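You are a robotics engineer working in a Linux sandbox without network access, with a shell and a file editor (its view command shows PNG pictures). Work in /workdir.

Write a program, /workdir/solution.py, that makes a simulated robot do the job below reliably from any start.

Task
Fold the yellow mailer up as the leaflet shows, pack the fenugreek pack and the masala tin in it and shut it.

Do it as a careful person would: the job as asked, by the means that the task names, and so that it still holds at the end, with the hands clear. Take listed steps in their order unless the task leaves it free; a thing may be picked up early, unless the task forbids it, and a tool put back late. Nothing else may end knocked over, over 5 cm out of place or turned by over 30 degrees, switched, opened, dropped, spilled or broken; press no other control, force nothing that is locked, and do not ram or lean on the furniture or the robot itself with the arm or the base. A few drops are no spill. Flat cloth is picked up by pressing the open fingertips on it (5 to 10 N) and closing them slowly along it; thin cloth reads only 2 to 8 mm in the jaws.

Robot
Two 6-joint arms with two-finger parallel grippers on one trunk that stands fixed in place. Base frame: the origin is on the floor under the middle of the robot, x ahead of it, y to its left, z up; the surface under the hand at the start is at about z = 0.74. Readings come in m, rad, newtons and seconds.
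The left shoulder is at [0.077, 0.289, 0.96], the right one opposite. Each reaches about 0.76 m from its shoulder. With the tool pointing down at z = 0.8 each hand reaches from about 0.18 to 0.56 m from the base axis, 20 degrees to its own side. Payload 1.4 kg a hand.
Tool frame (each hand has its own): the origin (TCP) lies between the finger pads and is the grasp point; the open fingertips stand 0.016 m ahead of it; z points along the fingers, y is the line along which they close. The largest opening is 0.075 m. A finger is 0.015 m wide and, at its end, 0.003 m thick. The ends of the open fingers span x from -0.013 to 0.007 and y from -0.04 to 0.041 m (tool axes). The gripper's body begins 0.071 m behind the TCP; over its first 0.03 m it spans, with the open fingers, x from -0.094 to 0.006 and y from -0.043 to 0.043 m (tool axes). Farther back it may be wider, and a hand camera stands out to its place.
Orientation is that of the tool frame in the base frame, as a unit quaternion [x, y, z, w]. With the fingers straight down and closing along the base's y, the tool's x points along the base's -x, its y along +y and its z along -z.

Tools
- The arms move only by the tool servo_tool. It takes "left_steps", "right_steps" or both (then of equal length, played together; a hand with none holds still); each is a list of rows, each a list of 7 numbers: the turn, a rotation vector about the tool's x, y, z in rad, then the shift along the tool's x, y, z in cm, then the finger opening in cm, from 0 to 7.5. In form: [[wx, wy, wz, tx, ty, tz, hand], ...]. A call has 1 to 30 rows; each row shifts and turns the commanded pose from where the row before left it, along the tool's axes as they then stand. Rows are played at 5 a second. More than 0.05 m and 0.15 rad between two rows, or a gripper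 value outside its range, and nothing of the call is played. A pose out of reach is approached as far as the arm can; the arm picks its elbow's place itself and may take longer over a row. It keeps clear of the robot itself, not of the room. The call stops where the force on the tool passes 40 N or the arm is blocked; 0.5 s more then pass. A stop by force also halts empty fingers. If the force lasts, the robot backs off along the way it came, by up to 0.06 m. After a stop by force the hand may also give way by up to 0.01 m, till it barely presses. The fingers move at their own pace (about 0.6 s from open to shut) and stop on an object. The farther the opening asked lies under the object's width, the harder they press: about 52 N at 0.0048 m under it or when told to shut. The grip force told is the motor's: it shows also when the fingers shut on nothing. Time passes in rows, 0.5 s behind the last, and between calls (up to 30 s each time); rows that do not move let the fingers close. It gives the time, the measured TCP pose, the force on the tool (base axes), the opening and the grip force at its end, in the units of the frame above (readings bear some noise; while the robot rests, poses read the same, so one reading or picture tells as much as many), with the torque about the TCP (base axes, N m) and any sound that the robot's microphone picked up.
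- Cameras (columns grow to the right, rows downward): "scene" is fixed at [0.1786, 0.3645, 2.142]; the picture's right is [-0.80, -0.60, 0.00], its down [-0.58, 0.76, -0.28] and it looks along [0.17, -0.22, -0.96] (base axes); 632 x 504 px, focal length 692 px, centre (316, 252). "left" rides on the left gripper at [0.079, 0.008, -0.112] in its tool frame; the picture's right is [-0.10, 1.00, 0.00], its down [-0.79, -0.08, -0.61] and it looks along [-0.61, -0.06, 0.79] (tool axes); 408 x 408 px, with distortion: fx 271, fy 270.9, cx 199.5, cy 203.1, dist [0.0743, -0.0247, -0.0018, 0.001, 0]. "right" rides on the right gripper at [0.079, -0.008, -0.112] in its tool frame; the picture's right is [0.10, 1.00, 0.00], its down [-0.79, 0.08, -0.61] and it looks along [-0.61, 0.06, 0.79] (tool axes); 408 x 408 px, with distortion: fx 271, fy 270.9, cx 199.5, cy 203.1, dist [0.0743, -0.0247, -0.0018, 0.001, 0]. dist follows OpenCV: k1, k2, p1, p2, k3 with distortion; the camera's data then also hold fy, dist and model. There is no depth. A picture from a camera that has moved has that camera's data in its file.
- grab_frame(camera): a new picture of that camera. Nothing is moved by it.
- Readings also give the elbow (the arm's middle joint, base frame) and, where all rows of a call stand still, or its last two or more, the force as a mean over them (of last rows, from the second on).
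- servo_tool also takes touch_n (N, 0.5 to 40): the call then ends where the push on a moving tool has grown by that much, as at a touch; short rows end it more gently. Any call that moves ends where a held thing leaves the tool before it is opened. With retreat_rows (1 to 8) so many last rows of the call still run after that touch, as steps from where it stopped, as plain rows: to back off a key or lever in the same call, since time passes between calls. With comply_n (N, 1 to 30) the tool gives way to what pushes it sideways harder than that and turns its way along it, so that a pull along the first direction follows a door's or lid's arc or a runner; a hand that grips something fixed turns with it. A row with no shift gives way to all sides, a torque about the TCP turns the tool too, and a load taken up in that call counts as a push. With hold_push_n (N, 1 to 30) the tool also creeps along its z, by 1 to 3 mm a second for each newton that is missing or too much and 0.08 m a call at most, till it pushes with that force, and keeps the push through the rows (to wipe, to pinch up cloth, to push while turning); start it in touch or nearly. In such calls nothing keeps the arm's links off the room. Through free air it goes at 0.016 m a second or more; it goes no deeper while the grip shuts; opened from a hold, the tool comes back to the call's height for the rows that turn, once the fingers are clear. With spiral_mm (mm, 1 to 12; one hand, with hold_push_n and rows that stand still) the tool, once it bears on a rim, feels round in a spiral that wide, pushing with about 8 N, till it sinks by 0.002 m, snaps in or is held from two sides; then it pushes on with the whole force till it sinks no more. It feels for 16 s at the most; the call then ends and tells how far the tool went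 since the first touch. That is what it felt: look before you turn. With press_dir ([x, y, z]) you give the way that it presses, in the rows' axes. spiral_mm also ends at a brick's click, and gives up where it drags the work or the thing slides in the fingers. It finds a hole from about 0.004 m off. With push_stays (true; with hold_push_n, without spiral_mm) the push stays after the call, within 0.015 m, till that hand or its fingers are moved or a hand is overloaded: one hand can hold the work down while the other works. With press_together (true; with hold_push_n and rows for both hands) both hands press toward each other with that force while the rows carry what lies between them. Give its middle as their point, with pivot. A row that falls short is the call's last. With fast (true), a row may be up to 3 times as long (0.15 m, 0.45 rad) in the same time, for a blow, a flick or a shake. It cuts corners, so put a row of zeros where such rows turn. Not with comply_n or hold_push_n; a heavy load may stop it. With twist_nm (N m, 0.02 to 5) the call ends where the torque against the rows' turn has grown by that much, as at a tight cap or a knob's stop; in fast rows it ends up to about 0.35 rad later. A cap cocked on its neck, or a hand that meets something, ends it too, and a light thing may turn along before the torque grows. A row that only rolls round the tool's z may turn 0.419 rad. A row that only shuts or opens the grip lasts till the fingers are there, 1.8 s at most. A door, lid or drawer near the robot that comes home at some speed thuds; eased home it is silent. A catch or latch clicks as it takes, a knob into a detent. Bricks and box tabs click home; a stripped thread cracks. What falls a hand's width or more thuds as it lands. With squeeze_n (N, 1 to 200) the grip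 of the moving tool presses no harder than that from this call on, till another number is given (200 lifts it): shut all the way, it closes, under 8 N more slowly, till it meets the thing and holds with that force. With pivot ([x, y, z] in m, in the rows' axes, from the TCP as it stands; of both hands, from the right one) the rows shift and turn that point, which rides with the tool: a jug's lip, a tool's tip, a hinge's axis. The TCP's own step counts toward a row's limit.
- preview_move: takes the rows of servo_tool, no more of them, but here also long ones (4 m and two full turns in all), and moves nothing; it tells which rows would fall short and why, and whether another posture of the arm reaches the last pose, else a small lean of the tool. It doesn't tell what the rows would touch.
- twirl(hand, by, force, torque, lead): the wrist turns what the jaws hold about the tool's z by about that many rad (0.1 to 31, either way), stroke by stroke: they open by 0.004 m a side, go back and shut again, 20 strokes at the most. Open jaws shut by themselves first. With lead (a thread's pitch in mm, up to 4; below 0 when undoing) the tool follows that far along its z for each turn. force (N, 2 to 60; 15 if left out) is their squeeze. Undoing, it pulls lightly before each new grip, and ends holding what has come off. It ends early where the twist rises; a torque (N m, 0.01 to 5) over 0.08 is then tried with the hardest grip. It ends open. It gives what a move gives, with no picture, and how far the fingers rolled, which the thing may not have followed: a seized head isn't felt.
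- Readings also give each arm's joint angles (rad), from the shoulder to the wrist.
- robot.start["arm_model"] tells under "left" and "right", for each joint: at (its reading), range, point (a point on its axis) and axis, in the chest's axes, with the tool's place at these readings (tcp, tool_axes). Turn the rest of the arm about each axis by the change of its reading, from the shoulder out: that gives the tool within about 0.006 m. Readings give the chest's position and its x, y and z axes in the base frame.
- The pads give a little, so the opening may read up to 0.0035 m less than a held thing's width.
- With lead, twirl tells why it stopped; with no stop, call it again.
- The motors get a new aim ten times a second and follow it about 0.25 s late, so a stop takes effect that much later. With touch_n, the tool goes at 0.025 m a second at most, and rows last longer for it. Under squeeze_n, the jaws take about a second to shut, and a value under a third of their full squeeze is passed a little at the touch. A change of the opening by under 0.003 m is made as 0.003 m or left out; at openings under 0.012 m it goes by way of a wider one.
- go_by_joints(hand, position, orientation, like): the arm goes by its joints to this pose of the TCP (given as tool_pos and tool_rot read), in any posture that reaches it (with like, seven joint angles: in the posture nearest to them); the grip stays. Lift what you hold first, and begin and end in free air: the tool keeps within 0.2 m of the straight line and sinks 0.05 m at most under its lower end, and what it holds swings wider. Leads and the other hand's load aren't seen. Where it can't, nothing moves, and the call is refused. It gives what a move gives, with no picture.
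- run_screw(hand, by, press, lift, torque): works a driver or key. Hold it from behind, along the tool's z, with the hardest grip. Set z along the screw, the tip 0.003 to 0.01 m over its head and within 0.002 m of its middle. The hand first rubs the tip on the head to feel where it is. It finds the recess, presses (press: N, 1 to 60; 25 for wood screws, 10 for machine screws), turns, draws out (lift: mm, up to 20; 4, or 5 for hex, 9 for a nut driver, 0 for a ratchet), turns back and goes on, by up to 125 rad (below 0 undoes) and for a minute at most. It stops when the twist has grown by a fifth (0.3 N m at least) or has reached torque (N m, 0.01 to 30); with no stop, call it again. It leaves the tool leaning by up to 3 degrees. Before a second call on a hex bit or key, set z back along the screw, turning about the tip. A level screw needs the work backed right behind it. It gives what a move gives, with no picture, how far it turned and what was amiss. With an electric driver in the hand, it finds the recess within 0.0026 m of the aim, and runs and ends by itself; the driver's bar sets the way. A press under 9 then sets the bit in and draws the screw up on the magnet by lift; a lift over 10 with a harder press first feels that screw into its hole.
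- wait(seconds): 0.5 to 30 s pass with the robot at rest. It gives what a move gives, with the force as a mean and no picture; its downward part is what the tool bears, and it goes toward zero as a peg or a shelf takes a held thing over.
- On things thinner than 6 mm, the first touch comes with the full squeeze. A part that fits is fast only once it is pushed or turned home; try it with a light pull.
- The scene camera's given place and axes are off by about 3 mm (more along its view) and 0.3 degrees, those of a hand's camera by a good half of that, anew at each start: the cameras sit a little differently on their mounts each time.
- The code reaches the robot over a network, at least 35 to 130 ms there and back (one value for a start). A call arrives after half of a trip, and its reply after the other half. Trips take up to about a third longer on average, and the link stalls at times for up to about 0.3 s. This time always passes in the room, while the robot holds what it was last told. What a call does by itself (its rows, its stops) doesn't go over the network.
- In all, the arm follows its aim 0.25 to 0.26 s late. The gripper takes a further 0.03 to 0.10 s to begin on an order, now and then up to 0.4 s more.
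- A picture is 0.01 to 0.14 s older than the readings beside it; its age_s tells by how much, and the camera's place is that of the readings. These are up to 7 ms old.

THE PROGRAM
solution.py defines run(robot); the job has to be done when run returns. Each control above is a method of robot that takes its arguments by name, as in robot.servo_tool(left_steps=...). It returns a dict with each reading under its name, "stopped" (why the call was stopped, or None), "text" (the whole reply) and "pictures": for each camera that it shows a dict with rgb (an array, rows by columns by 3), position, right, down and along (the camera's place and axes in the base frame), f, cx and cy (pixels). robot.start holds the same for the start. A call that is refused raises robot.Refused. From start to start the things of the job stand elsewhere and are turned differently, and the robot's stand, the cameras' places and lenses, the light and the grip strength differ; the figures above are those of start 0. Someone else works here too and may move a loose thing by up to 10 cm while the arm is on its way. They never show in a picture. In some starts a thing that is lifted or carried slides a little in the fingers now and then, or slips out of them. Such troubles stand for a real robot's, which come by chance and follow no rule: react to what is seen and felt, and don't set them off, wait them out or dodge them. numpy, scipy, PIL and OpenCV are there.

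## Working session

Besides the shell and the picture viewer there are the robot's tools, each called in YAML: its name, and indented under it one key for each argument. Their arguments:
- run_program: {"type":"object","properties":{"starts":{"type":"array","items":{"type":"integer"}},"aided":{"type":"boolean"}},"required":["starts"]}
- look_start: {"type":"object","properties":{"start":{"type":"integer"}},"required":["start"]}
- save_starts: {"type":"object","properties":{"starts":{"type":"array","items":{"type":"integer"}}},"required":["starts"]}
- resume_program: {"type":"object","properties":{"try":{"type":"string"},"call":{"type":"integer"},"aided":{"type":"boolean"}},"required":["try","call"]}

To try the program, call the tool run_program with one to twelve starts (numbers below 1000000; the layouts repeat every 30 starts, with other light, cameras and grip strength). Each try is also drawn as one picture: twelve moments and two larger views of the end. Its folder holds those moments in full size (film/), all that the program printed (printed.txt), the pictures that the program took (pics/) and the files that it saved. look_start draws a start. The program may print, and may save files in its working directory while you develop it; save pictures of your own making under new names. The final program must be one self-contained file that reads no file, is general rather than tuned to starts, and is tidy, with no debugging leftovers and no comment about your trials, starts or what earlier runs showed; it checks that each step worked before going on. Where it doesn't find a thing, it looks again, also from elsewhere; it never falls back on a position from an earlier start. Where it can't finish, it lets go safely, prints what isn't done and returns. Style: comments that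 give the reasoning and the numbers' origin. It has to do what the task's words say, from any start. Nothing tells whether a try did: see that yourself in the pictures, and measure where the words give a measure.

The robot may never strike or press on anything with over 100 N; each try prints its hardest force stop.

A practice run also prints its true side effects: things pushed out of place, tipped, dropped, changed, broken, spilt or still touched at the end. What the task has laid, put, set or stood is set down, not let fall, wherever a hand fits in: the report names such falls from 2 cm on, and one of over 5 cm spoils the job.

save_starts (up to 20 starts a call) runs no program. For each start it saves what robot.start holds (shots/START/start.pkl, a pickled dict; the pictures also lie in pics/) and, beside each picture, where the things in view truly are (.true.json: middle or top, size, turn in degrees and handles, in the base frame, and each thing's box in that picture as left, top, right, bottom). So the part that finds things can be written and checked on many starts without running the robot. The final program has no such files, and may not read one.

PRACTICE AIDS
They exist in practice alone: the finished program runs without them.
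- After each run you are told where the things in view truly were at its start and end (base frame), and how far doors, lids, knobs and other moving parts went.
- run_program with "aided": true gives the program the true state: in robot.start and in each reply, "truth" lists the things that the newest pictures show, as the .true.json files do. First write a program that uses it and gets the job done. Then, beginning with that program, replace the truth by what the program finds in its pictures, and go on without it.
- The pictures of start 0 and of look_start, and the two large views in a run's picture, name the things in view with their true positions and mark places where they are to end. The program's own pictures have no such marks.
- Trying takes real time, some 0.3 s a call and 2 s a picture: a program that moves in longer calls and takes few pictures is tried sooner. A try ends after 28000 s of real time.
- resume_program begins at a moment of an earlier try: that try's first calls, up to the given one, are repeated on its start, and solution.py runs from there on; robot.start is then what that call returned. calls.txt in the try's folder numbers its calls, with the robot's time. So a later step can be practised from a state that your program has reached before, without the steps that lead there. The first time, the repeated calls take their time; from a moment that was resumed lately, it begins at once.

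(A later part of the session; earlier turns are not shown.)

```bash
cd /workdir; cat src/e_job.py
```

```text
# ---------------------------------------------------------------- the job
FRONT, BACK, WING = 'front wall', 'back wall', 'right wing'
SIGN = {LEFT: -1, RIGHT: 1}
FLOOR_SPOTS = [(u, v, 0) for u in (-80, -40, 0, 40, 80) for v in (-30, 0, 25)]
WALL_SPOTS = [(u, v, 0) for u in (-158, 158) for v in (-25, 0, 20)]
PLACES = np.array([(x, y, yaw) for x in (*range(270, 320, 10), *range(320, 490, 20)) for y in range(-40, 370, 40) for yaw in range(-135, -50, 10)], float)
HOME = np.array([400, 190, -113])


PERCHES = lattice((100, -520, 960), (460, 680, 1140), 60)


def aimed(eyes, target, roll):
    """Tool poses that put the camera at these places and the target into the free upper half of its picture."""
    along = unit(target - eyes)
    level = unit(np.cross(Z, along))
    axes = np.stack([np.cross(level, along), level, along], -1) @ spin(Z, np.radians(roll)) @ spin(Y, np.radians(17))
    return frame(axes, eyes) @ shift((-79, 0, 112))


class Job(Sight):
    def perch(self, hand, boxes, far=400, watch=None, shun=None):
        """Send a hand to wait beside the box, with its camera on it, out of the scene camera's way and clear of the
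        postures that the other arm is to take."""
        points = np.vstack([moved(box, cloud(self.angles)[::20]) for box in boxes])
        target, watch = moved(boxes[-1], (0, 45, 20)), points if watch is None else watch
        poses = np.vstack([aimed(PERCHES, target, roll) for roll in (-40, 0, 40, 140, 180, 220)])
        q, margin = hand.roughly(poses)
        good = (margin > 0.15) & (trunk_gap(poses) > 25) & ((poses[:, 1, 3] - target[1]) * SIGN[hand.side] < -100)
        poses, q = poses[good], q[good]
        hull, links = moved(poses, HULL), bones(forward(hand.side, q)[1])
        near = cKDTree(points).query(hull[:, ::3])[0].min(-1)
        arm = np.concatenate([links[:, 3:], moved(poses, BLOCKS.mean(1)), poses[:, None, :3, 3]], 1) - self.eye
        aside = np.sqrt(np.maximum((arm ** 2).sum(-1)[..., None] - (arm @ unit(watch - self.eye).T) ** 2, 0)).min(1)
        sight = moved(poses, (79, 0, -112)) - target
        cost = 12 * (aside < 65).mean(1) + abs(np.linalg.norm(sight, axis=1) - far) / 80 + abs(unit(sight)[:, 2] - 0.62) * 4 \
            + np.maximum(150 - near, 0) / 25 + joint_distance(q, hand.goal) / 600 \
            + 99 * ((self.ground.above(hull).min(-1) < 30) | (hull[..., 2].min(-1) < TABLE + 60) | (links[..., 1].min(-1) < -560))
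        best = np.argsort(cost)[:300]
        others = [self.hands[other(hand.side)].q, *([] if shun is None else shun)]
        gap = np.min([arms_gap(hand.side, q[best], one) for one in others], 0)
        best = best[(cost[best] + np.maximum(70 - gap, 0) / 5).argmin()]
        if joint_distance(q[best], hand.goal) > 30:
            self.travel(hand, poses[best], 75)

    def review(self):
        """Both hands aside, the one that lies on top first, and a look with all three cameras."""
        for hand in sorted(self.hands.values(), key=lambda hand: -hand.pose()[2, 3]):
            self.perch(hand, [self.box])
        self.survey()

    def get_bearings(self):
        """Find the blank and what stands around it, with both arms far out of the picture."""
        self.eye = camera_pose(self.robot.start['pictures']['scene'])[:3, 3]
        for wide in (False, True):
            if wide:
                for hand in sorted(self.hands.values(), key=lambda hand: -abs(hand.pose()[1, 3])):
                    self.perch(hand, [self.box], 560, flat(lattice((230, -420), (700, 520), 60)) + TABLE * Z)
            view = self.view('scene')
            self.box = lying(*find_blank(view)[1])
            self.ground = Ground(view, self.box, [find_item(view, name)[1] for name in ITEMS])
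        self.review()

    def plan(self, work, hold=None):
        """Choose hand and ways.  Where the box lies badly for all of them, it is first drawn to a better place."""
        for attempt in range(3):
            best = choose(self.hands, self.box, self.ground, work, hold)
            if attempt == 2 or (best and best[0] > work.merit.max() + (hold.merit.max() - 1.3 if hold else 0) + 0.5):
                break
            place = self.better_place(work, hold, best[0] + 0.45 if best else -9)
            if place is None:
                break
            self.drag(place)
        if best is None:
            raise Trouble('no way to get at it')
        note('plan %.2f %s room %.0f' % (best[0], best[1], work.room[best[2]]), hold and self.tell(hold.poses[best[3], 0]), self.tell(work.poses[best[2], 1]))
        _, side, i, j = best
        idle, q = self.hands[other(side)], self.hands[side].roughly(self.box @ work.poses[i])[0]
        if not hold and arms_gap(side, q, idle.q).min() < 50:
            self.perch(idle, [self.box], shun=q)
        return self.hands[side], i, j

    def better_place(self, work, hold, least):
        places = PLACES
        if not self.handles():
            places = np.unique(PLACES * (1, 1, 0) + place_of(self.box) * Z, axis=0)
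        places = places[self.ground.bears(lying(*places.T), self.angles)]
        toll = sum(np.linalg.norm((places - to) * (1, 1, 3), axis=1) for to in (place_of(self.box), HOME)) / 500
        hope = [max(work.hope(hand, lying(*place)) for hand in self.hands.values()) for place in places] - toll
        best, worth = None, -9
        for i in np.argsort(-hope)[:16]:
            found = choose(self.hands, lying(*places[i]), self.ground, work, hold, 0.13)
            if found and found[0] > least and found[0] - toll[i] > worth:
                best, worth = places[i], found[0] - toll[i]
        return best

    def carrier(self, ways, goal):
        """The best (hand, way) that can draw the box from where it lies to a goal, or None."""
        found = []
        for side, hand in self.hands.items():
            there = {i: (score, q) for score, i, q in ways.ranked(hand, lying(*goal), self.ground, 0.08, 999)}
            found += [(score + there[i][0], side, i) for score, i, q in ways.ranked(hand, self.box, self.ground, 0.08, 999)
                      if i in there and abs(q - there[i][1]).max() < 2]
        return found and (self.hands[max(found)[1]], ways.poses[max(found)[2]])

    def handles(self):
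        """The panels that stand up far enough to be pinched, and the angle that the jaws bring them to."""
        names = [name for name in (FRONT,) if self.angle(name) > 28]
        if self.angle(FRONT) < 60:
            names += [side + ' inner wall' for side in SIDES if self.angle(side + ' inner wall', side + ' wall top') > 18]
        return [{name: max(self.angle(name), 75 if name == FRONT else 62)} for name in names]

    def drag(self, place):
        """Draw the box over the table: by a wall that stands up, else by a fingertip pressed on its floor, which
        cannot turn it."""
        note('drag', place_of(self.box), place)
        start = place_of(self.box)
        pinches = [pinch_ways(name, [self.angles, {**self.angles, **held}], {**self.angles, **held}, (PANELS[name][0],))
                   for held in self.handles() for name in held]
        presses = hold_ways([self.angles] * 2, [(0, 0, 0), (-50, 0, 0.2), (50, 0, 0.2)])
        for ways, share in [(ways, share) for share in (1, 0.6) for ways in pinches] + [(presses, (1, 1, 0)), (presses, (0.5, 0.5, 0))]:
            goal = start + (place - start) * share
            found = abs(goal - start).max() > 8 and self.ground.bears(lying(*goal), self.angles) and self.carrier(ways, goal)
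            if found:
                break
        else:
            raise Trouble('no way to draw the blank along')
        hand, poses = found
        ends = np.array([self.box, lying(*goal)])
        self.perch(self.hands[other(hand.side)], ends, shun=hand.roughly(ends @ poses[-1])[0])
        self.brace(hand, poses, 12 if ways is presses else 0)
        steps = [inverse(self.box) @ lying(*p) for p in np.linspace(start, goal, 4)]
        force = 7 * unit(steps[-1][:3, 3]) - 12 * Z if ways is presses else NO_FORCE
        self.move(hand, [(step @ poses[-1], 0, force) for step in steps], step=16, swing=0.06)
        self.box = lying(*goal)
        self.unbrace(hand)
        self.review()

    def pinch(self, hand, near, held, force=NO_FORCE):
        self.move(hand, [near], step=15, hold=1)
        self.move(hand, [(near, 16), (held, 0, force)], step=5, hold=4, squeeze_n=40)
        if hand.width < 1:
            raise Trouble('the jaws shut on nothing')

    def let_go(self, hand, pose):
        self.move(hand, [(pose, 40)] * 4 + [pose @ shift(-45 * Z)], hold=0)

    def brace(self, hand, poses, press=None):
        """Take hold of the box: one pose pins it to the table, several grip its front wall."""
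        self.holds[hand.side] = poses
        if len(poses) == 1:
            self.travel(hand, self.box @ shift(25 * Z) @ poses[0], 0)
            self.move(hand, [shift(8 * Z) @ poses[0], poses[0]], hold=1)
            self.move(hand, [(poses[0], None, -part * (press or 16) * Z) for part in (0.3, 0.6, 1)])
        else:
            self.travel(hand, self.box @ poses[0], 44)
            self.look(hand)
            self.pinch(hand, poses[1], poses[2], -(10 if press is None else press) * Z)

    def unbrace(self, hand):
        poses, pose = self.holds.pop(hand.side), self.at(hand)
        if len(poses) == 1:
            self.move(hand, [(pose, None, -8 * Z), pose, shift(20 * Z) @ pose], hold=0)
        else:
            self.let_go(hand, poses[2])

    def bite(self, name, places, width, touching, risen):
        ways = bite_ways(name, {**self.angles, name: risen}, places, width, touching, 42)
        hand, i, _ = self.plan(ways)
        bite, most = ways.details[i], 42
        for tilt in (50, 58, 66):
            ways = bite_ways(name, {**self.angles, name: risen}, places, width, touching, tilt)
            found = ways.ranked(hand, self.box, self.ground, 0.08)
            if found and arms_gap(hand.side, found[0][2], self.hands[other(hand.side)].q).min() > 30:
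                bite, most = ways.details[found[0][1]], tilt
        note('tilt', most)
        self.travel(hand, self.box @ bite.pose(-2.3, 25 + width * sin(risen)), bite.opening)
        self.look(hand)
        self.move(hand, [bite.pose(-2.3, 9)], step=20)
        self.settle(hand)
        point = TIP + Y * bite.inward * (11 if risen < 4 else 22)
        down, press = bite.pose(-2.3, 2.5), -16 * Z
        self.move(hand, [down, (down, None, -3 * Z)], point, hold=1)
        self.move(hand, [(bite.pose(-2.3, 4), None, press / 2), (bite.pose(-2.3, 4), None, press)], point, hold=0)
        self.move(hand, [(bite.pose(-2.3, 4), bite.edge - 9, press)], point, squeeze_n=8)
        shut = hand.width + 2
        point = TIP + Y * bite.inward * shut / 2
        inset = (bite.point - moved(self.at(hand), point)) @ bite.out
        for tilt, squeeze in ((10, 9), (most, 13 if risen < 20 else 9)):
            self.move(hand, [(bite.pose(tilt, 3.5, shut, inset), None, press)], point, swing=0.03, hold=0, squeeze_n=squeeze)
        self.move(hand, [(bite.pose(most, 4, shut, inset), 75, -5 * Z)], point, hold=3)
        self.move(hand, [bite.pose(most, 4, shut, inset), bite.pose(0.7 * most, 25, shut, inset + 4), bite.pose(10, 65)], point)
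        self.review()

    def fold(self, name, changes, entry, also, holds, dwell, back, press=0):
        """Pinch a panel and carry it through these changes of the creases, then part of the way back."""
        path = [dict(self.angles)] + [{**self.angles, **change} for change in changes]
        entry = {**self.angles, **entry}
        work = pinch_ways(name, path, entry, also)
        hold = holds and hold_ways(path, holds)
        hand, i, j = self.plan(work, hold)
        helper = self.hands[other(hand.side)]
        if hold:
            self.brace(helper, hold.poses[j])
        self.travel(hand, self.box @ work.poses[i, 0], 44)
        self.look(hand)
        self.pinch(hand, *work.poses[i, 1:3], -press * Z)
        parts = np.linspace(0, 1, 13)
        arc = [folded(between([entry] + path[1:], part))[INDEX[name]] @ work.details[i] for part in parts]
        self.move(hand, [(pose, 0, -press * Z) for pose in arc[1:]], step=14)
        self.wait(dwell)
        arc = [pose for pose, part in zip(arc, parts) if part >= back][::-1]
        self.move(hand, [(pose, 0, -press / 2 * Z) for pose in arc])
        self.let_go(hand, arc[-1])
        if hold:
            self.unbrace(helper)
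        self.review()

    def push(self, name, changes, spots, holds, dwell, touching=(), spring=65, sways=((0, 0),), leans=LEANS):
        path = [dict(self.angles)] + [{**self.angles, **change} for change in changes]
        work = push_ways(name, path, spots, touching, sways, leans)
        hold = hold_ways(path, holds) if holds else grip_ways(path)
        hand, i, j = self.plan(work, hold)
        holder = self.hands[other(hand.side)]
        self.brace(holder, hold.poses[j])
        self.travel(hand, self.box @ work.poses[i, 0], 0)
        self.look(hand)
        self.move(hand, [work.poses[i, 1]], step=15, hold=0)
        span = max(goal - path[0].get(key, 0) for key, goal in changes[-1].items())
        parts = np.linspace(0, 1, int(span / 8) + 2)
        arc = [pushing(name, path, *work.details[i], part) for part in parts]
        self.move(hand, arc, step=14)
        self.wait(dwell)
        back = [pose for pose, part in zip(arc, parts) if (1 - part) * span < spring + 15][::-1]
        self.move(hand, back + [back[-1] @ shift(-45 * Z)], hold=0)
        self.unbrace(holder)
        self.review()

    def ear(self, side, wall):
        s, name, up = SIGN[side], f'{side} {wall.split()[0]} ear', self.angles[wall]
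        start = self.angles.get(name, 0)
        changes = [{name: start + (142 - start) * part, wall: up + give} for part, give in ((.25, 4), (.5, 1), (.75, -4), (1, -8))]
        if wall == FRONT:
            spots, sways = [((s * 143, -84), (s * 138, -84))], [(0, 0), (-25 * s, 0)]
        else:
            spots, sways = [((s * 147, 98), (s * 143, 98))], [(-30 * s, -25), (-50 * s, -20)]
        self.push(name, changes, spots, FLOOR_SPOTS + [(-s * 125, v, 0.5) for v in (-20, 10)], 8, (), 60, sways)

    def roll(self, side):
        work = roll_ways(side, {**self.angles, FRONT: 90})
        hold = grip_ways([self.angles] + [stage[0] for stage in work.stages[2:]])
        hand, i, j = self.plan(work, hold)
        holder, roll = self.hands[other(hand.side)], work.details[i]
        self.brace(holder, hold.poses[j])
        self.travel(hand, self.box @ work.poses[i, 0], roll.at(0)[1])
        self.look(hand)
        self.settle(hand)
        last = len(roll.keys) - 1
        self.move(hand, [roll.at(step)[:2] for step in np.arange(0, last - 1, 0.2)], step=12, hold=0, squeeze_n=200)
        self.move(hand, [roll.at(step)[:2] for step in np.linspace(last - 1, last, 7)], hold=0, squeeze_n=30)
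        end = roll.at(last)[0]
        self.move(hand, [(end, 0)], hold=8, squeeze_n=30)
        self.move(hand, [(end, hand.width + 20)] * 4 + [end @ shift(-70 * Z)], hold=0, squeeze_n=200)
        self.unbrace(holder)
        self.review()

    def lift_side(self, side):
        outer, top, inner = (side + part for part in (' outer wall', ' wall top', ' inner wall'))
        ears = {f'{side} {end} ear': 92 for end in ('front', 'back')}
        self.fold(inner, [{outer: 46, inner: 25, **ears}, {outer: 94, inner: -5, **ears}], {inner: 60 - self.angle(top)}, (top, outer),
                  FLOOR_SPOTS, 10, 0.6)

    def angle(self, *names):
        return sum(self.angles.get(name, 0) for name in names)

    def work_off(self, *steps):
        """Steps are (what, due, act, tries).  The first that is due is done, till the pictures show none due.  One that
        has just failed waits for the others, which may get the box into a better place."""
        tried, failed = dict.fromkeys([step[0] for step in steps], 0), set()
        while due := [step for step in steps if step[1]()]:
            left = [step for step in due if tried[step[0]] < step[3]]
            if not left:
                raise Trouble(due[0][0])
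            what, _, act, _ = min(left, key=lambda step: step[0] in failed)
            note('--', what, tried[what])
            tried[what] += 1
            try:
                self.attempt(what, act, tried[what] - 1)
                failed.clear()
            except Trouble as trouble:
                note('TROUBLE', trouble)
                failed.add(what)
                self.back_off()

    def attempt(self, what, act, count):
        act(count)

    def back_off(self):
        """Both hands let go and draw back along their fingers."""
        for hand in sorted(self.hands.values(), key=lambda hand: hand.side in self.holds):
            if np.linalg.norm(self.at(hand)[:2, 3]) < 290:
                hand.restart()
                pose, opening = self.at(hand), 0 if hand.width < 1 else min(75, hand.width + 25)
                try:
                    self.move(hand, [(pose, opening)] * 4 + [pose @ shift(-45 * Z)], hold=0, squeeze_n=200)
                except Trouble:
                    pass
        self.holds.clear()
        self.review()

    def lift_lid(self, attempt):
        back = self.angle(BACK)
        self.fold(WING, [{WING: 56 - 14 * i, BACK: back + (100 - back) * i / 4} for i in (1, 2, 3, 4)], {WING: 55}, ('lid',),
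                  FLOOR_SPOTS + [(u, v, 0.2) for u in (-135, 135) for v in (-25, 20)], 12, 0.5)

    def lean_back_wall(self, to, dwell, spring):
        self.push('lid', [{BACK: to}], [((u, v),) for u in (-78, 78) for v in (145, 170)], WALL_SPOTS, dwell,
                  (BACK, 'left wing', 'right wing'), spring, [(0, 0), (0, -20), (0, -40)] if to > 120 else [(0, 0)],
                  [(s * a, b) for s in (-1, 1) for a in (45, 55, 65, 75) for b in (-10, 0, 10, 20, 30)])

    def raise_walls(self):
        angle = self.angle

        def start_side(side):
            names = side + ' inner wall', side + ' wall top'
            return f'{names[0]} not lifted', lambda: angle(*names) < 19, lambda _: self.bite(names[0], (-8, 8), 62, names, angle(*names)), 5

        self.work_off(
            start_side(LEFT), start_side(RIGHT),
            ('wing not lifted', lambda: angle(BACK) < 33 and angle(WING) < 19, lambda _: self.bite(WING, (199,), 54, (WING,), angle(WING)), 8),
            ('lid not lifted', lambda: angle(BACK) < 33 and angle(WING) >= 19, self.lift_lid, 4),
            ('front wall not lifted', lambda: angle(FRONT) < 31, lambda _: self.bite(FRONT, (-60, -35, 35, 60), 63, (FRONT,), angle(FRONT)), 7),
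            ('front wall not up', lambda: 31 <= angle(FRONT) < 74, lambda attempt: self.fold(
                FRONT, [{FRONT: 135 + 3 * attempt}], {FRONT: max(80, angle(FRONT))}, (), None, 12, 0.1, 8), 3))
        self.work_off(
            ('lid not up', lambda: angle(BACK) < 58, lambda _: self.push(
                'flap', [{BACK: 130}], [((u, 275), (u, 262)) for u in (-60, -30, 0, 30, 60)], WALL_SPOTS, 12, ('lid',), 55), 3),
            ('back wall not up', lambda: 58 <= angle(BACK) < 83, lambda attempt: self.lean_back_wall(153 + 5 * attempt, 12, 65), 3))

    def fold_ears(self):
        def fold_in(side, wall):
            name = f'{side} {wall.split()[0]} ear'
            return f'{name} not in', lambda: self.angle(name) < 70, lambda _: self.ear(side, wall), 4

        self.work_off(*(fold_in(side, wall) for side in SIDES for wall in (FRONT, BACK)))

    def lock_sides(self):
        def lock(side):
            return f'{side} wall not locked', lambda: self.angle(side + ' wall top', side + ' inner wall') < 165, lambda _: self.roll(side), 2

        self.work_off(('back wall leans', lambda: self.angle(BACK) < 82, lambda attempt: self.lean_back_wall(99 + 4 * attempt, 3, 99), 3),
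                      lock(RIGHT), lock(LEFT))
```

```bash
cd /workdir; cat dev/d_aid.py dev/x.py dev/z_run.py dev/dry.py dev/x_main.py dev/x_roll.py
```

```text
# ---- development stand-in for the sight layer: box pose and angles from the truth
import sys,os,glob,pickle; sys.path.insert(0,'/workdir')
sys.path.insert(0,'/workdir/dev')
import card as _card, vis0 as _vis
np.set_printoptions(precision=1,suppress=True,linewidth=170)
_out=open('out.txt','w'); LOG=[]
def note(*a): print(*[x for x in a if x is not None],file=_out,flush=True)
def _short(n): return ''.join(w[0] for w in n.split()).upper()
def _old(n): return {'flap':'TF','floor':'B'}.get(n,_short(n.replace('wing','lid wing')))
class Spy:
    def __init__(s,robot): s.r=robot; s.start=robot.start; s.Refused=robot.Refused; s.n=0; s.ang={}; s.things={}; s.box=None; s.tilt=None; s.take(robot.start); s.last=robot.start
    def take(s,r):
        for t in r.get('truth',[]):
            k=t['name'].replace('yellow mailer ','').replace('lid wing','wing').replace('tuck ',''); s.things[k]=t
            if 'now' in t: s.ang[k]=t['now']
            if k=='yellow mailer': s.box=lying(t['centre'][0]*1000,t['centre'][1]*1000,t['yaw']); s.tilt=t.get('tilt'); s.z=t['centre'][2]*1000
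    def __getattr__(s,k):
        def call(**kw):
            r=getattr(s.r,k)(**kw); s.n+=1; s.take(r)
            if k=='grab_frame': LOG.append((s.n,kw['camera'],{a:b for a,b in s.last.items() if a!='pictures'},r,dict(s.ang),s.box))
            else:
                s.last=r; extra=[l for l in r['text'].split('\n') if not l.startswith(('t:','left_','right_','left joints','right joints','chest','stops so'))]
                if extra or r['stopped']: note(s.n,'!!',extra)
            return r
        return call
def dryview(st):
    pic=dict(st['pictures']['scene']); v=View(pic,[Hand(h,st) for h in SIDES]); box=lying(*find_blank(v)[1])
    m=cv2.dilate((v.seen<.5).astype(np.uint8),disc(6))>0; ring=v.pixels(moved(box,np.array([(-200,180,0),(200,180,0),(-160,290,0),(160,290,0),(-210,110,0),(210,110,0.)])))
    pic['rgb']=pic['rgb'].copy(); pic['rgb'][m&(v.yellow<.4)]=np.median(sample(pic['rgb'],ring[None])[0],0)
    v=View(pic,[]); v.yellow=View(st['pictures']['scene'],[]).yellow; return v
class Sight(Rig):
    loud=True; said={}
    def keep(s):
        os.makedirs('st',exist_ok=True); d={k:v for k,v in s.__dict__.items() if k not in('robot','hands','ground')}
        if getattr(s,'dry',0): return
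        if s.ground is not None and not os.path.exists('ground.pkl'+str(id(s.ground))): open('ground.pkl'+str(id(s.ground)),'w'); pickle.dump(s.ground.__dict__,open('st/ground.pkl','wb'))
        pickle.dump((d,{h:v.__dict__ for h,v in s.hands.items()},(s.robot.ang,s.robot.things)),open('st/%d.pkl'%s.robot.n,'wb'))
    def load(s,run,call,start='*'):
        d,hs,(a,t)=pickle.load(open(glob.glob('/workdir/runs/%03d_start%s'%(run,start))[0]+'/st/%d.pkl'%call,'rb')); s.__dict__.update(d)
        s.ground=Ground.__new__(Ground); s.ground.__dict__.update(pickle.load(open(glob.glob('/workdir/runs/%03d_start%s'%(run,start))[0]+'/st/ground.pkl','rb')))
        for h in hs: s.hands[h].__dict__.update(hs[h])
        s.robot.ang=dict(a); s.robot.things=t; s.robot.n=call; s.robot.box=s.box; s.robot.take(s.robot.start); s.said={}
    def tell(s,P): z=-P[:3,2]; return '[%.0f %.0f %.0f h%.0f l%.0f,%.0f]'%(*moved(P,TIP),np.degrees(np.arctan2(P[1,0],P[0,0])),np.degrees(np.arcsin(z[0])),np.degrees(np.arcsin(z[1])))
    def news(s):
        r=s.robot; o=[]; d=place_of(inverse(s.box)@r.box)
        if abs(d).max()>1.6: o.append('B(%.0f %.0f %.0f)'%tuple(d))
        if getattr(r,'tilt',None): o.append('tilt%s'%r.tilt)
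        ch={k:v for k,v in r.ang.items() if abs(v-s.said.get(k,0))>1.5}; s.said={**s.said,**ch}
        return ' '.join(o+['%s=%.0f'%(_old(k),v) for k,v in ch.items()])
    fine=0; snap=()
    def move(s,hand,stops,*a,**k):
        if s.fine and len(stops)>4 and not getattr(s,'dry',0):
            for i in range(0,len(stops),s.fine):
                s.move(hand,stops[i:i+s.fine],*a,**{**k,'hold':0})
                for c in s.snap: s.robot.grab_frame(camera=hand.side if c=='w' else c)
            return
        try: super().move(hand,stops,*a,**k)
        finally:
            s.keep(); n=s.news()
            if (s.loud and not getattr(s,'dry',0)) or ('=' in n and not getattr(s,'quiet',0)): note(s.robot.n,hand.side[0],'%.0f %.0f %.0f'%tuple(moved(s.at(hand),TIP)),'F %.0f %.0f %.0f'%tuple(hand.force@s.box[:3,:3]),'w%.0f'%hand.width,n)
    def travel(s,hand,*a,**k): n=s.robot.n; super().travel(hand,*a,**k); s.keep()
    def route(s,hand,end,opening):
        try: return super().route(hand,end,opening)
        except Trouble:
            th=moved(s.box,cloud(s.angles)); th=th[th[:,2]>TABLE+4]
            for q,w in((hand.goal,hand.opening),(end,opening)):
                P,pt=hand.placed(q); loc=moved(inverse(P),th)
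                note(' route',s.tell(inverse(s.box)@P),'room %.0f body %.0f finger %.0f links %.0f trunk %.0f joint %.0f arms %.0f'%(s.room(hand,q,th,w),body_gap(loc).min(),finger_gap(loc,w).min(),cKDTree(th).query(bones(pt)[6:])[0].min()-40,trunk_gap(P)+15,np.minimum(q-LOW,HIGH-q).min()*300,arms_gap(hand.side,q,s.hands[other(hand.side)].q)))
            raise
    def wait(s,t): super().wait(t); s.keep()
    def view(s,camera):
        pic=s.robot.grab_frame(camera=camera)['pictures'][camera]
        if pic is None: return dryview(s.robot.start) if camera=='scene' else None
        LOG[-1]+=({h:dict(v.__dict__) for h,v in s.hands.items()},s.box,dict(s.angles))
        return View(pic,s.hands.values(),s.hands.get(camera))
    def survey(s):
        s.view('scene')
        if getattr(s,'dry',0): s.robot.box=s.box; s.robot.ang.update(s.angles)
        n=s.news(); s.box=s.robot.box; s.angles={k:v for k,v in s.robot.ang.items()}
        for h in s.hands.values(): s.look(h,True)
        s.keep(); note(s.robot.n,'== t=%.0f'%s.robot.last['t'],place_of(s.box),n)
    def look(s,hand,far=False):
        v=s.view(hand.side)
        if v is None: return
        s.box=s.robot.box; first=not hand.seats
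        if hand.width>60:
            e=seat_of(v)
            if e is not None: hand.seats.append(e); hand.seat=np.median(hand.seats,axis=0); v=View(v.picture,s.hands.values(),hand)
        f=Fit([v],place_of(s.box),s.robot.ang,[.5,.5,.4]+[.5]*len(NAMES))
        try: f.refine((40,30)*first+(24,16,10,6,4,3,2,2))
        except Trouble: note('look: nothing'); return
        e=f.error(0); C=np.linalg.inv(f.sureness)[e,e]
        if f.met.mean()>.4: hand.learn(f.x[e],C); s.keep()
        if first or f.met.mean()<.5 or abs(f.x[e][3:]).max()>6: note(s.robot.n,'look',hand.side[0],f.x[e],'%.2f of %d'%(f.met.mean(),len(f.met)),hand.seat if first else None)
    def play(s,hand,rows,*a,**k):
        super().play(hand,rows,*a,**k)
        if getattr(s,'hist',None) is not None: s.hist.append(((hand.goal-hand.q)@levers(hand.side,hand.q,TIP)@s.box[:3,:3]*1000).round().astype(int).tolist())
    def settle(s,hand,*a,**k):
        s.hist=[((hand.goal-hand.q)@levers(hand.side,hand.q,TIP)@s.box[:3,:3]*1000).round().astype(int).tolist()]; super().settle(hand,*a,**k)
        if len(s.hist)>2: note(s.robot.n,'settle',str(s.hist).replace(' ',''))
        s.hist=None
def which(g):
    from util import load
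    p=[t for t in g.robot.start['truth'] if t['name']=='yellow mailer'][0]['centre'] if g.robot.start['truth'] else None
    return int(sys.argv[1]) if p is None else min(range(30),key=lambda s:min([np.linalg.norm(np.subtract(t['centre'],p)) for t in __import__('json').load(open(glob.glob('/workdir/shots/%d/pics/*scene.true.json'%s)[0]))['things'] if t['name']=='yellow mailer']+[9]))
def bite(self, name, places, width, touching, press_n, squeezes, least, slack):
    ways = bite_ways(name, self.angles, places, width, touching, 42)
    hand, i, _ = self.plan(ways)
    bite, most = ways.details[i], 42
    self.travel(hand, self.box @ bite.pose(-2.3, 25), bite.opening)
    self.look(hand)
    press=-press_n*Z; point = TIP + Y * bite.inward * 11
    for again in range(4):
        self.move(hand, [bite.pose(-2.3, 9)], step=20)
        self.settle(hand)
        down = bite.pose(-2.3, 2.5)
        self.move(hand, [down, (down, None, -3 * Z)], point, hold=1)
        self.move(hand, [(bite.pose(-2.3, 4), None, press / 2), (bite.pose(-2.3, 4), None, press)], point, hold=0)
        self.move(hand, [(bite.pose(-2.3, 4), bite.edge - 5, press)], point, squeeze_n=8)
        w=hand.width; note(' engaged %.1f inset %.1f'%(w,(bite.point - moved(self.at(hand), TIP + Y * bite.inward * w / 2)) @ bite.out),'F',hand.force@self.box[:3,:3])
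        if w>=least: break
        self.move(hand, [(bite.pose(-2.3, 4), None, press / 3),(bite.pose(-2.3, 14),bite.opening)],point,hold=0,squeeze_n=200)
        bite.inset+= -3 if w<bite.edge-3 else least+2-w
    else: return
    shut = hand.width + 1
    point = TIP + Y * bite.inward * shut / 2
    inset = (bite.point - moved(self.at(hand), point)) @ bite.out
    o=[]
    for tilt in (5,10,14,18,22,26,30,36,42,50):
        self.move(hand, [(bite.pose(tilt, 3.5, shut, inset), w-(slack if tilt<37 else 12), press)], point, swing=0.03, hold=0, squeeze_n=squeezes[0] if tilt<6 else squeezes[1] if tilt<37 else 9)
        o.append('%d:w%.1f/%s/F%.0f'%(tilt,hand.width,','.join('%.0f'%self.robot.ang.get(n,0) for n in touching),hand.force[2]))
        if tilt in (10,22): self.view(hand.side)
    note(*o); most=50
    self.move(hand, [(bite.pose(most, 4, shut, inset), 75, -5 * Z)], point, hold=3)
    self.move(hand, [bite.pose(most, 4, shut, inset), bite.pose(0.7 * most, 25, shut, inset + 4), bite.pose(10, 65)], point)
    self.review()
def main(g):
    g.loud=False; g.quiet=True; s=which(g); k=[0,5,10,21,3,8].index(s)
    g.get_bearings()
    if getattr(g,'dry',0): g.box=lying(*find_blank(View(g.robot.start['pictures']['scene'],[Hand(h,g.robot.start) for h in SIDES]))[1])
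    def do(name,*a):
        note('--',name,a[3:])
        try: bite(g,name,*a)
        except Trouble as e: note('TROUBLE',e); g.back_off()
        if getattr(g,'dry',0): g.angles[name]=25; g.robot.ang.update(g.angles)
    for side in SIDES: do(side+' wall top',(-8,8),68.7,(side+' wall top',side+' inner wall'),(18,22)[k%2],((8,9),(9,12),(9,15))[k%3],70.5,3.5)
    for m in range(2):
        if g.angle(WING)<12: do(WING,(203,),54,(WING,),(16,22)[(k+m)%2],((9,9),(9,13),(9,18))[(k+m)%3],58,(4,12)[(k//3+m)%2])
    for m in range(2):
        if g.angle(FRONT)<12: do(FRONT,(-60,-35,35,60),63,(FRONT,),(16,22)[(k+m)%2],((9,13),(9,17),(12,22))[(k+m)%3],66,(4,12)[(k//3+m)%2])
def run(robot):
    g=Job(Spy(robot))
    try: main(g)
    except Trouble as e: note('TROUBLE',e); g.keep()
    finally: pickle.dump((robot.start,LOG),open('log.pkl','wb'))
# dry run: an ideal robot; the card does not move
import sys,os,pickle,runpy,glob,time,numpy as np
os.makedirs('/tmp/dry%s'%sys.argv[1:2][0:1].__repr__().strip("[]'"),exist_ok=True); os.chdir('/tmp/dry%s'%sys.argv[1:2].__repr__().strip("[]'")); sys.path.insert(0,'/workdir')
from util import load
G=runpy.run_path('/workdir/solution.py'); st,tr=load(int(sys.argv[1]) if len(sys.argv)>1 else 19); st['truth']=[]
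class Rb:
    start=st; Refused=Exception; T=0
    def servo_tool(s,**k): s.T+=.2*len(k.get('left_steps') or k.get('right_steps'))+.7; return dict(st,t=s.T,stopped=None,text='t:')
    def wait(s,seconds): s.T+=seconds; return dict(st,t=s.T,stopped=None,text='t:')
    def grab_frame(s,camera): return {'pictures':{camera:None}}
def heard(s,r):
    for h in s.hands.values(): h.q=h.goal; h.read_pose=G['forward'](h.side,h.q)[0]; h.width=max(h.opening,3)
G['Rig'].heard=heard; G['Sight'].loud=False; G['Sight'].dry=True; rb=Rb(); t=time.time(); g=G['Job'](G['Spy'](rb))
try: G['main'](g); ok='dry ok'
except G['Trouble'] as e: ok='TROUBLE %s'%e
print(''.join(l for l in open('out.txt') if '==' not in l and ' F ' not in l),end=''); print(ok,'%.0f s sim, %.0f s cpu'%(rb.T,time.time()-t))
DRY={'front wall not lifted':{FRONT:39},'front wall not up':{FRONT:86},'left inner wall not lifted':{'left inner wall':26},'right inner wall not lifted':{'right inner wall':26},
 'lid not up':{BACK:69,'lid':4},'back wall not up':{BACK:87},'left front ear not in':{'left front ear':82},'right front ear not in':{'right front ear':82},
 'left back ear not in':{'left back ear':82,BACK:79},'right back ear not in':{'right back ear':82},'back wall leans':{BACK:86},
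 'right wall not locked':{'right outer wall':90,'right wall top':90,'right inner wall':90,'right front ear':90,'right back ear':90},
 'left wall not locked':{'left outer wall':90,'left wall top':90,'left inner wall':90,'left front ear':90,'left back ear':90}}
DRY.update({'wing not lifted':{WING:24},'lid not lifted':{BACK:46,WING:6}})
def attempt(g,what,act,i):
    act(i)
    if getattr(g,'dry',0): g.angles.update(DRY[what]); g.robot.ang.update(g.angles)
Job.attempt=attempt
def main(g):
    g.loud=False
    g.get_bearings()
    if getattr(g,'dry',0): g.box=lying(*find_blank(View(g.robot.start['pictures']['scene'],[Hand(h,g.robot.start) for h in SIDES]))[1])
    note('edge',g.ground.edge)
    g.raise_walls(); g.fold_ears(); g.lock_sides()
def roll(self, side):
    up={**self.angles, FRONT: 90, BACK: 86}
    work = roll_ways(side, up)
    hold = grip_ways([self.angles] + [stage[0] for stage in work.stages[2:]])
    hand, i, j = self.plan(work, hold)
    holder, roll = self.hands[other(hand.side)], work.details[i]
    self.brace(holder, hold.poses[j])
    if self.angle(BACK)<86:
        self.angles[FRONT]=90
        path=[dict(self.angles),{**self.angles,BACK:101}]
        c=[]
        for w in (push_ways('flap',path,[((u,275),) for u in (-60,-30,0,30,60)],('lid',)),push_ways('lid',path,[((SIGN[side]*78,v),) for v in (145,170,200,225)],(BACK,side+' wing','flap'),[(0,0)],[(SIGN[side]*a,b) for a in (45,55,65,75) for b in (-10,0,10,20,30)])):
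            rk=[r for r in w.ranked(hand,self.box,self.ground,.08) if min(arms_gap(hand.side,q,holder.q) for q in r[2])>20]
            k=rk[0][1]; note('nudge',len(rk),rk[0][0],w.room[k],self.tell(w.poses[k,1])); c.append((rk[0][0],k,w))
        _,k,w=max(c,key=lambda t:t[0])
        self.travel(hand,self.box@w.poses[k,0],0); self.look(hand)
        self.move(hand,w.poses[k,1:],step=10); self.wait(5)
        self.move(hand,list(w.poses[k,4:][::-1])+[w.poses[k,4]@shift(-45*Z)],step=8); self.angles[BACK]=86
    self.travel(hand, self.box @ work.poses[i, 0], roll.at(0)[1])
    self.look(hand)
    self.settle(hand)
    last = len(roll.keys) - 1
    self.fine=3
    self.move(hand, [roll.at(step)[:2] for step in np.arange(0, last - 1, 0.2)], step=12, hold=0, squeeze_n=200)
    self.fine=2
    self.move(hand, [roll.at(step)[:2] for step in np.linspace(last - 1, last, 7)], hold=0, squeeze_n=30)
    end = roll.at(last)[0]
    self.fine=0
    self.move(hand, [(end, 0)], hold=8, squeeze_n=15); self.view(hand.side)
    self.move(hand, [(end, 0,-10*Z)], hold=5); self.view(hand.side)
    self.move(hand, [(end, 0,-10*Z)], hold=5,squeeze_n=45); self.view(hand.side)
    self.move(hand, [(end, hand.width + 20)] * 4 + [end @ shift(-70 * Z)], hold=0, squeeze_n=200)
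    self.unbrace(holder)
    self.review()
def crack(self,side):
    outer, top, inner = (side + part for part in (' outer wall', ' wall top', ' inner wall'))
    ears = {f'{side} {end} ear': 92 for end in ('front', 'back')}
    entry={**self.angles,FRONT:90,outer:min(85,self.angle(outer,top,inner)),top:0,inner:0}
    path=[dict(self.angles),{**entry,**ears,outer:92,top:8},{**entry,**ears,outer:92,top:45}]
    work=pinch_ways(inner,path,entry,(outer,top,*ears),list(deep_grasps(side)),70)
    hold=grip_ways(path)
    hand,i,j=self.plan(work,hold); helper=self.hands[other(hand.side)]
    self.brace(helper,hold.poses[j])
    self.travel(hand, self.box @ work.poses[i, 0], 44)
    self.look(hand)
    self.move(hand,[work.poses[i,1]],step=15,hold=1)
    self.move(hand,[(work.poses[i,1],16),(work.poses[i,2],10)],step=5); self.settle(hand)
    self.move(hand,[(work.poses[i,2],0)],hold=4,squeeze_n=200); self.view(hand.side)
    parts = np.linspace(0, 1, 13)
    arc = [folded(between([entry] + path[1:], part))[INDEX[inner]] @ work.details[i] for part in parts]
    self.fine=2
    self.move(hand, [(pose, 0, -6 * Z) for pose in arc[1:]], step=14)
    self.fine=0; self.wait(3)
    self.move(hand, [(pose, 0) for pose in arc[3:][::-1]])
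    self.move(hand, [(arc[3],44)]*4+[arc[3]@shift(-88*Z)],hold=0)
    self.unbrace(helper); self.review()
def main(g):
    g.load(68,352,19); g.loud=False
    g.lift_side(RIGHT)
    g.loud=True; g.snap='w'
    if getattr(g,'dry',0): g.angles['right outer wall']=44; g.robot.ang.update(g.angles)
    crack(g,RIGHT)
    if g.angle('right wall top')>4 or getattr(g,'dry',0): roll(g,RIGHT)
```

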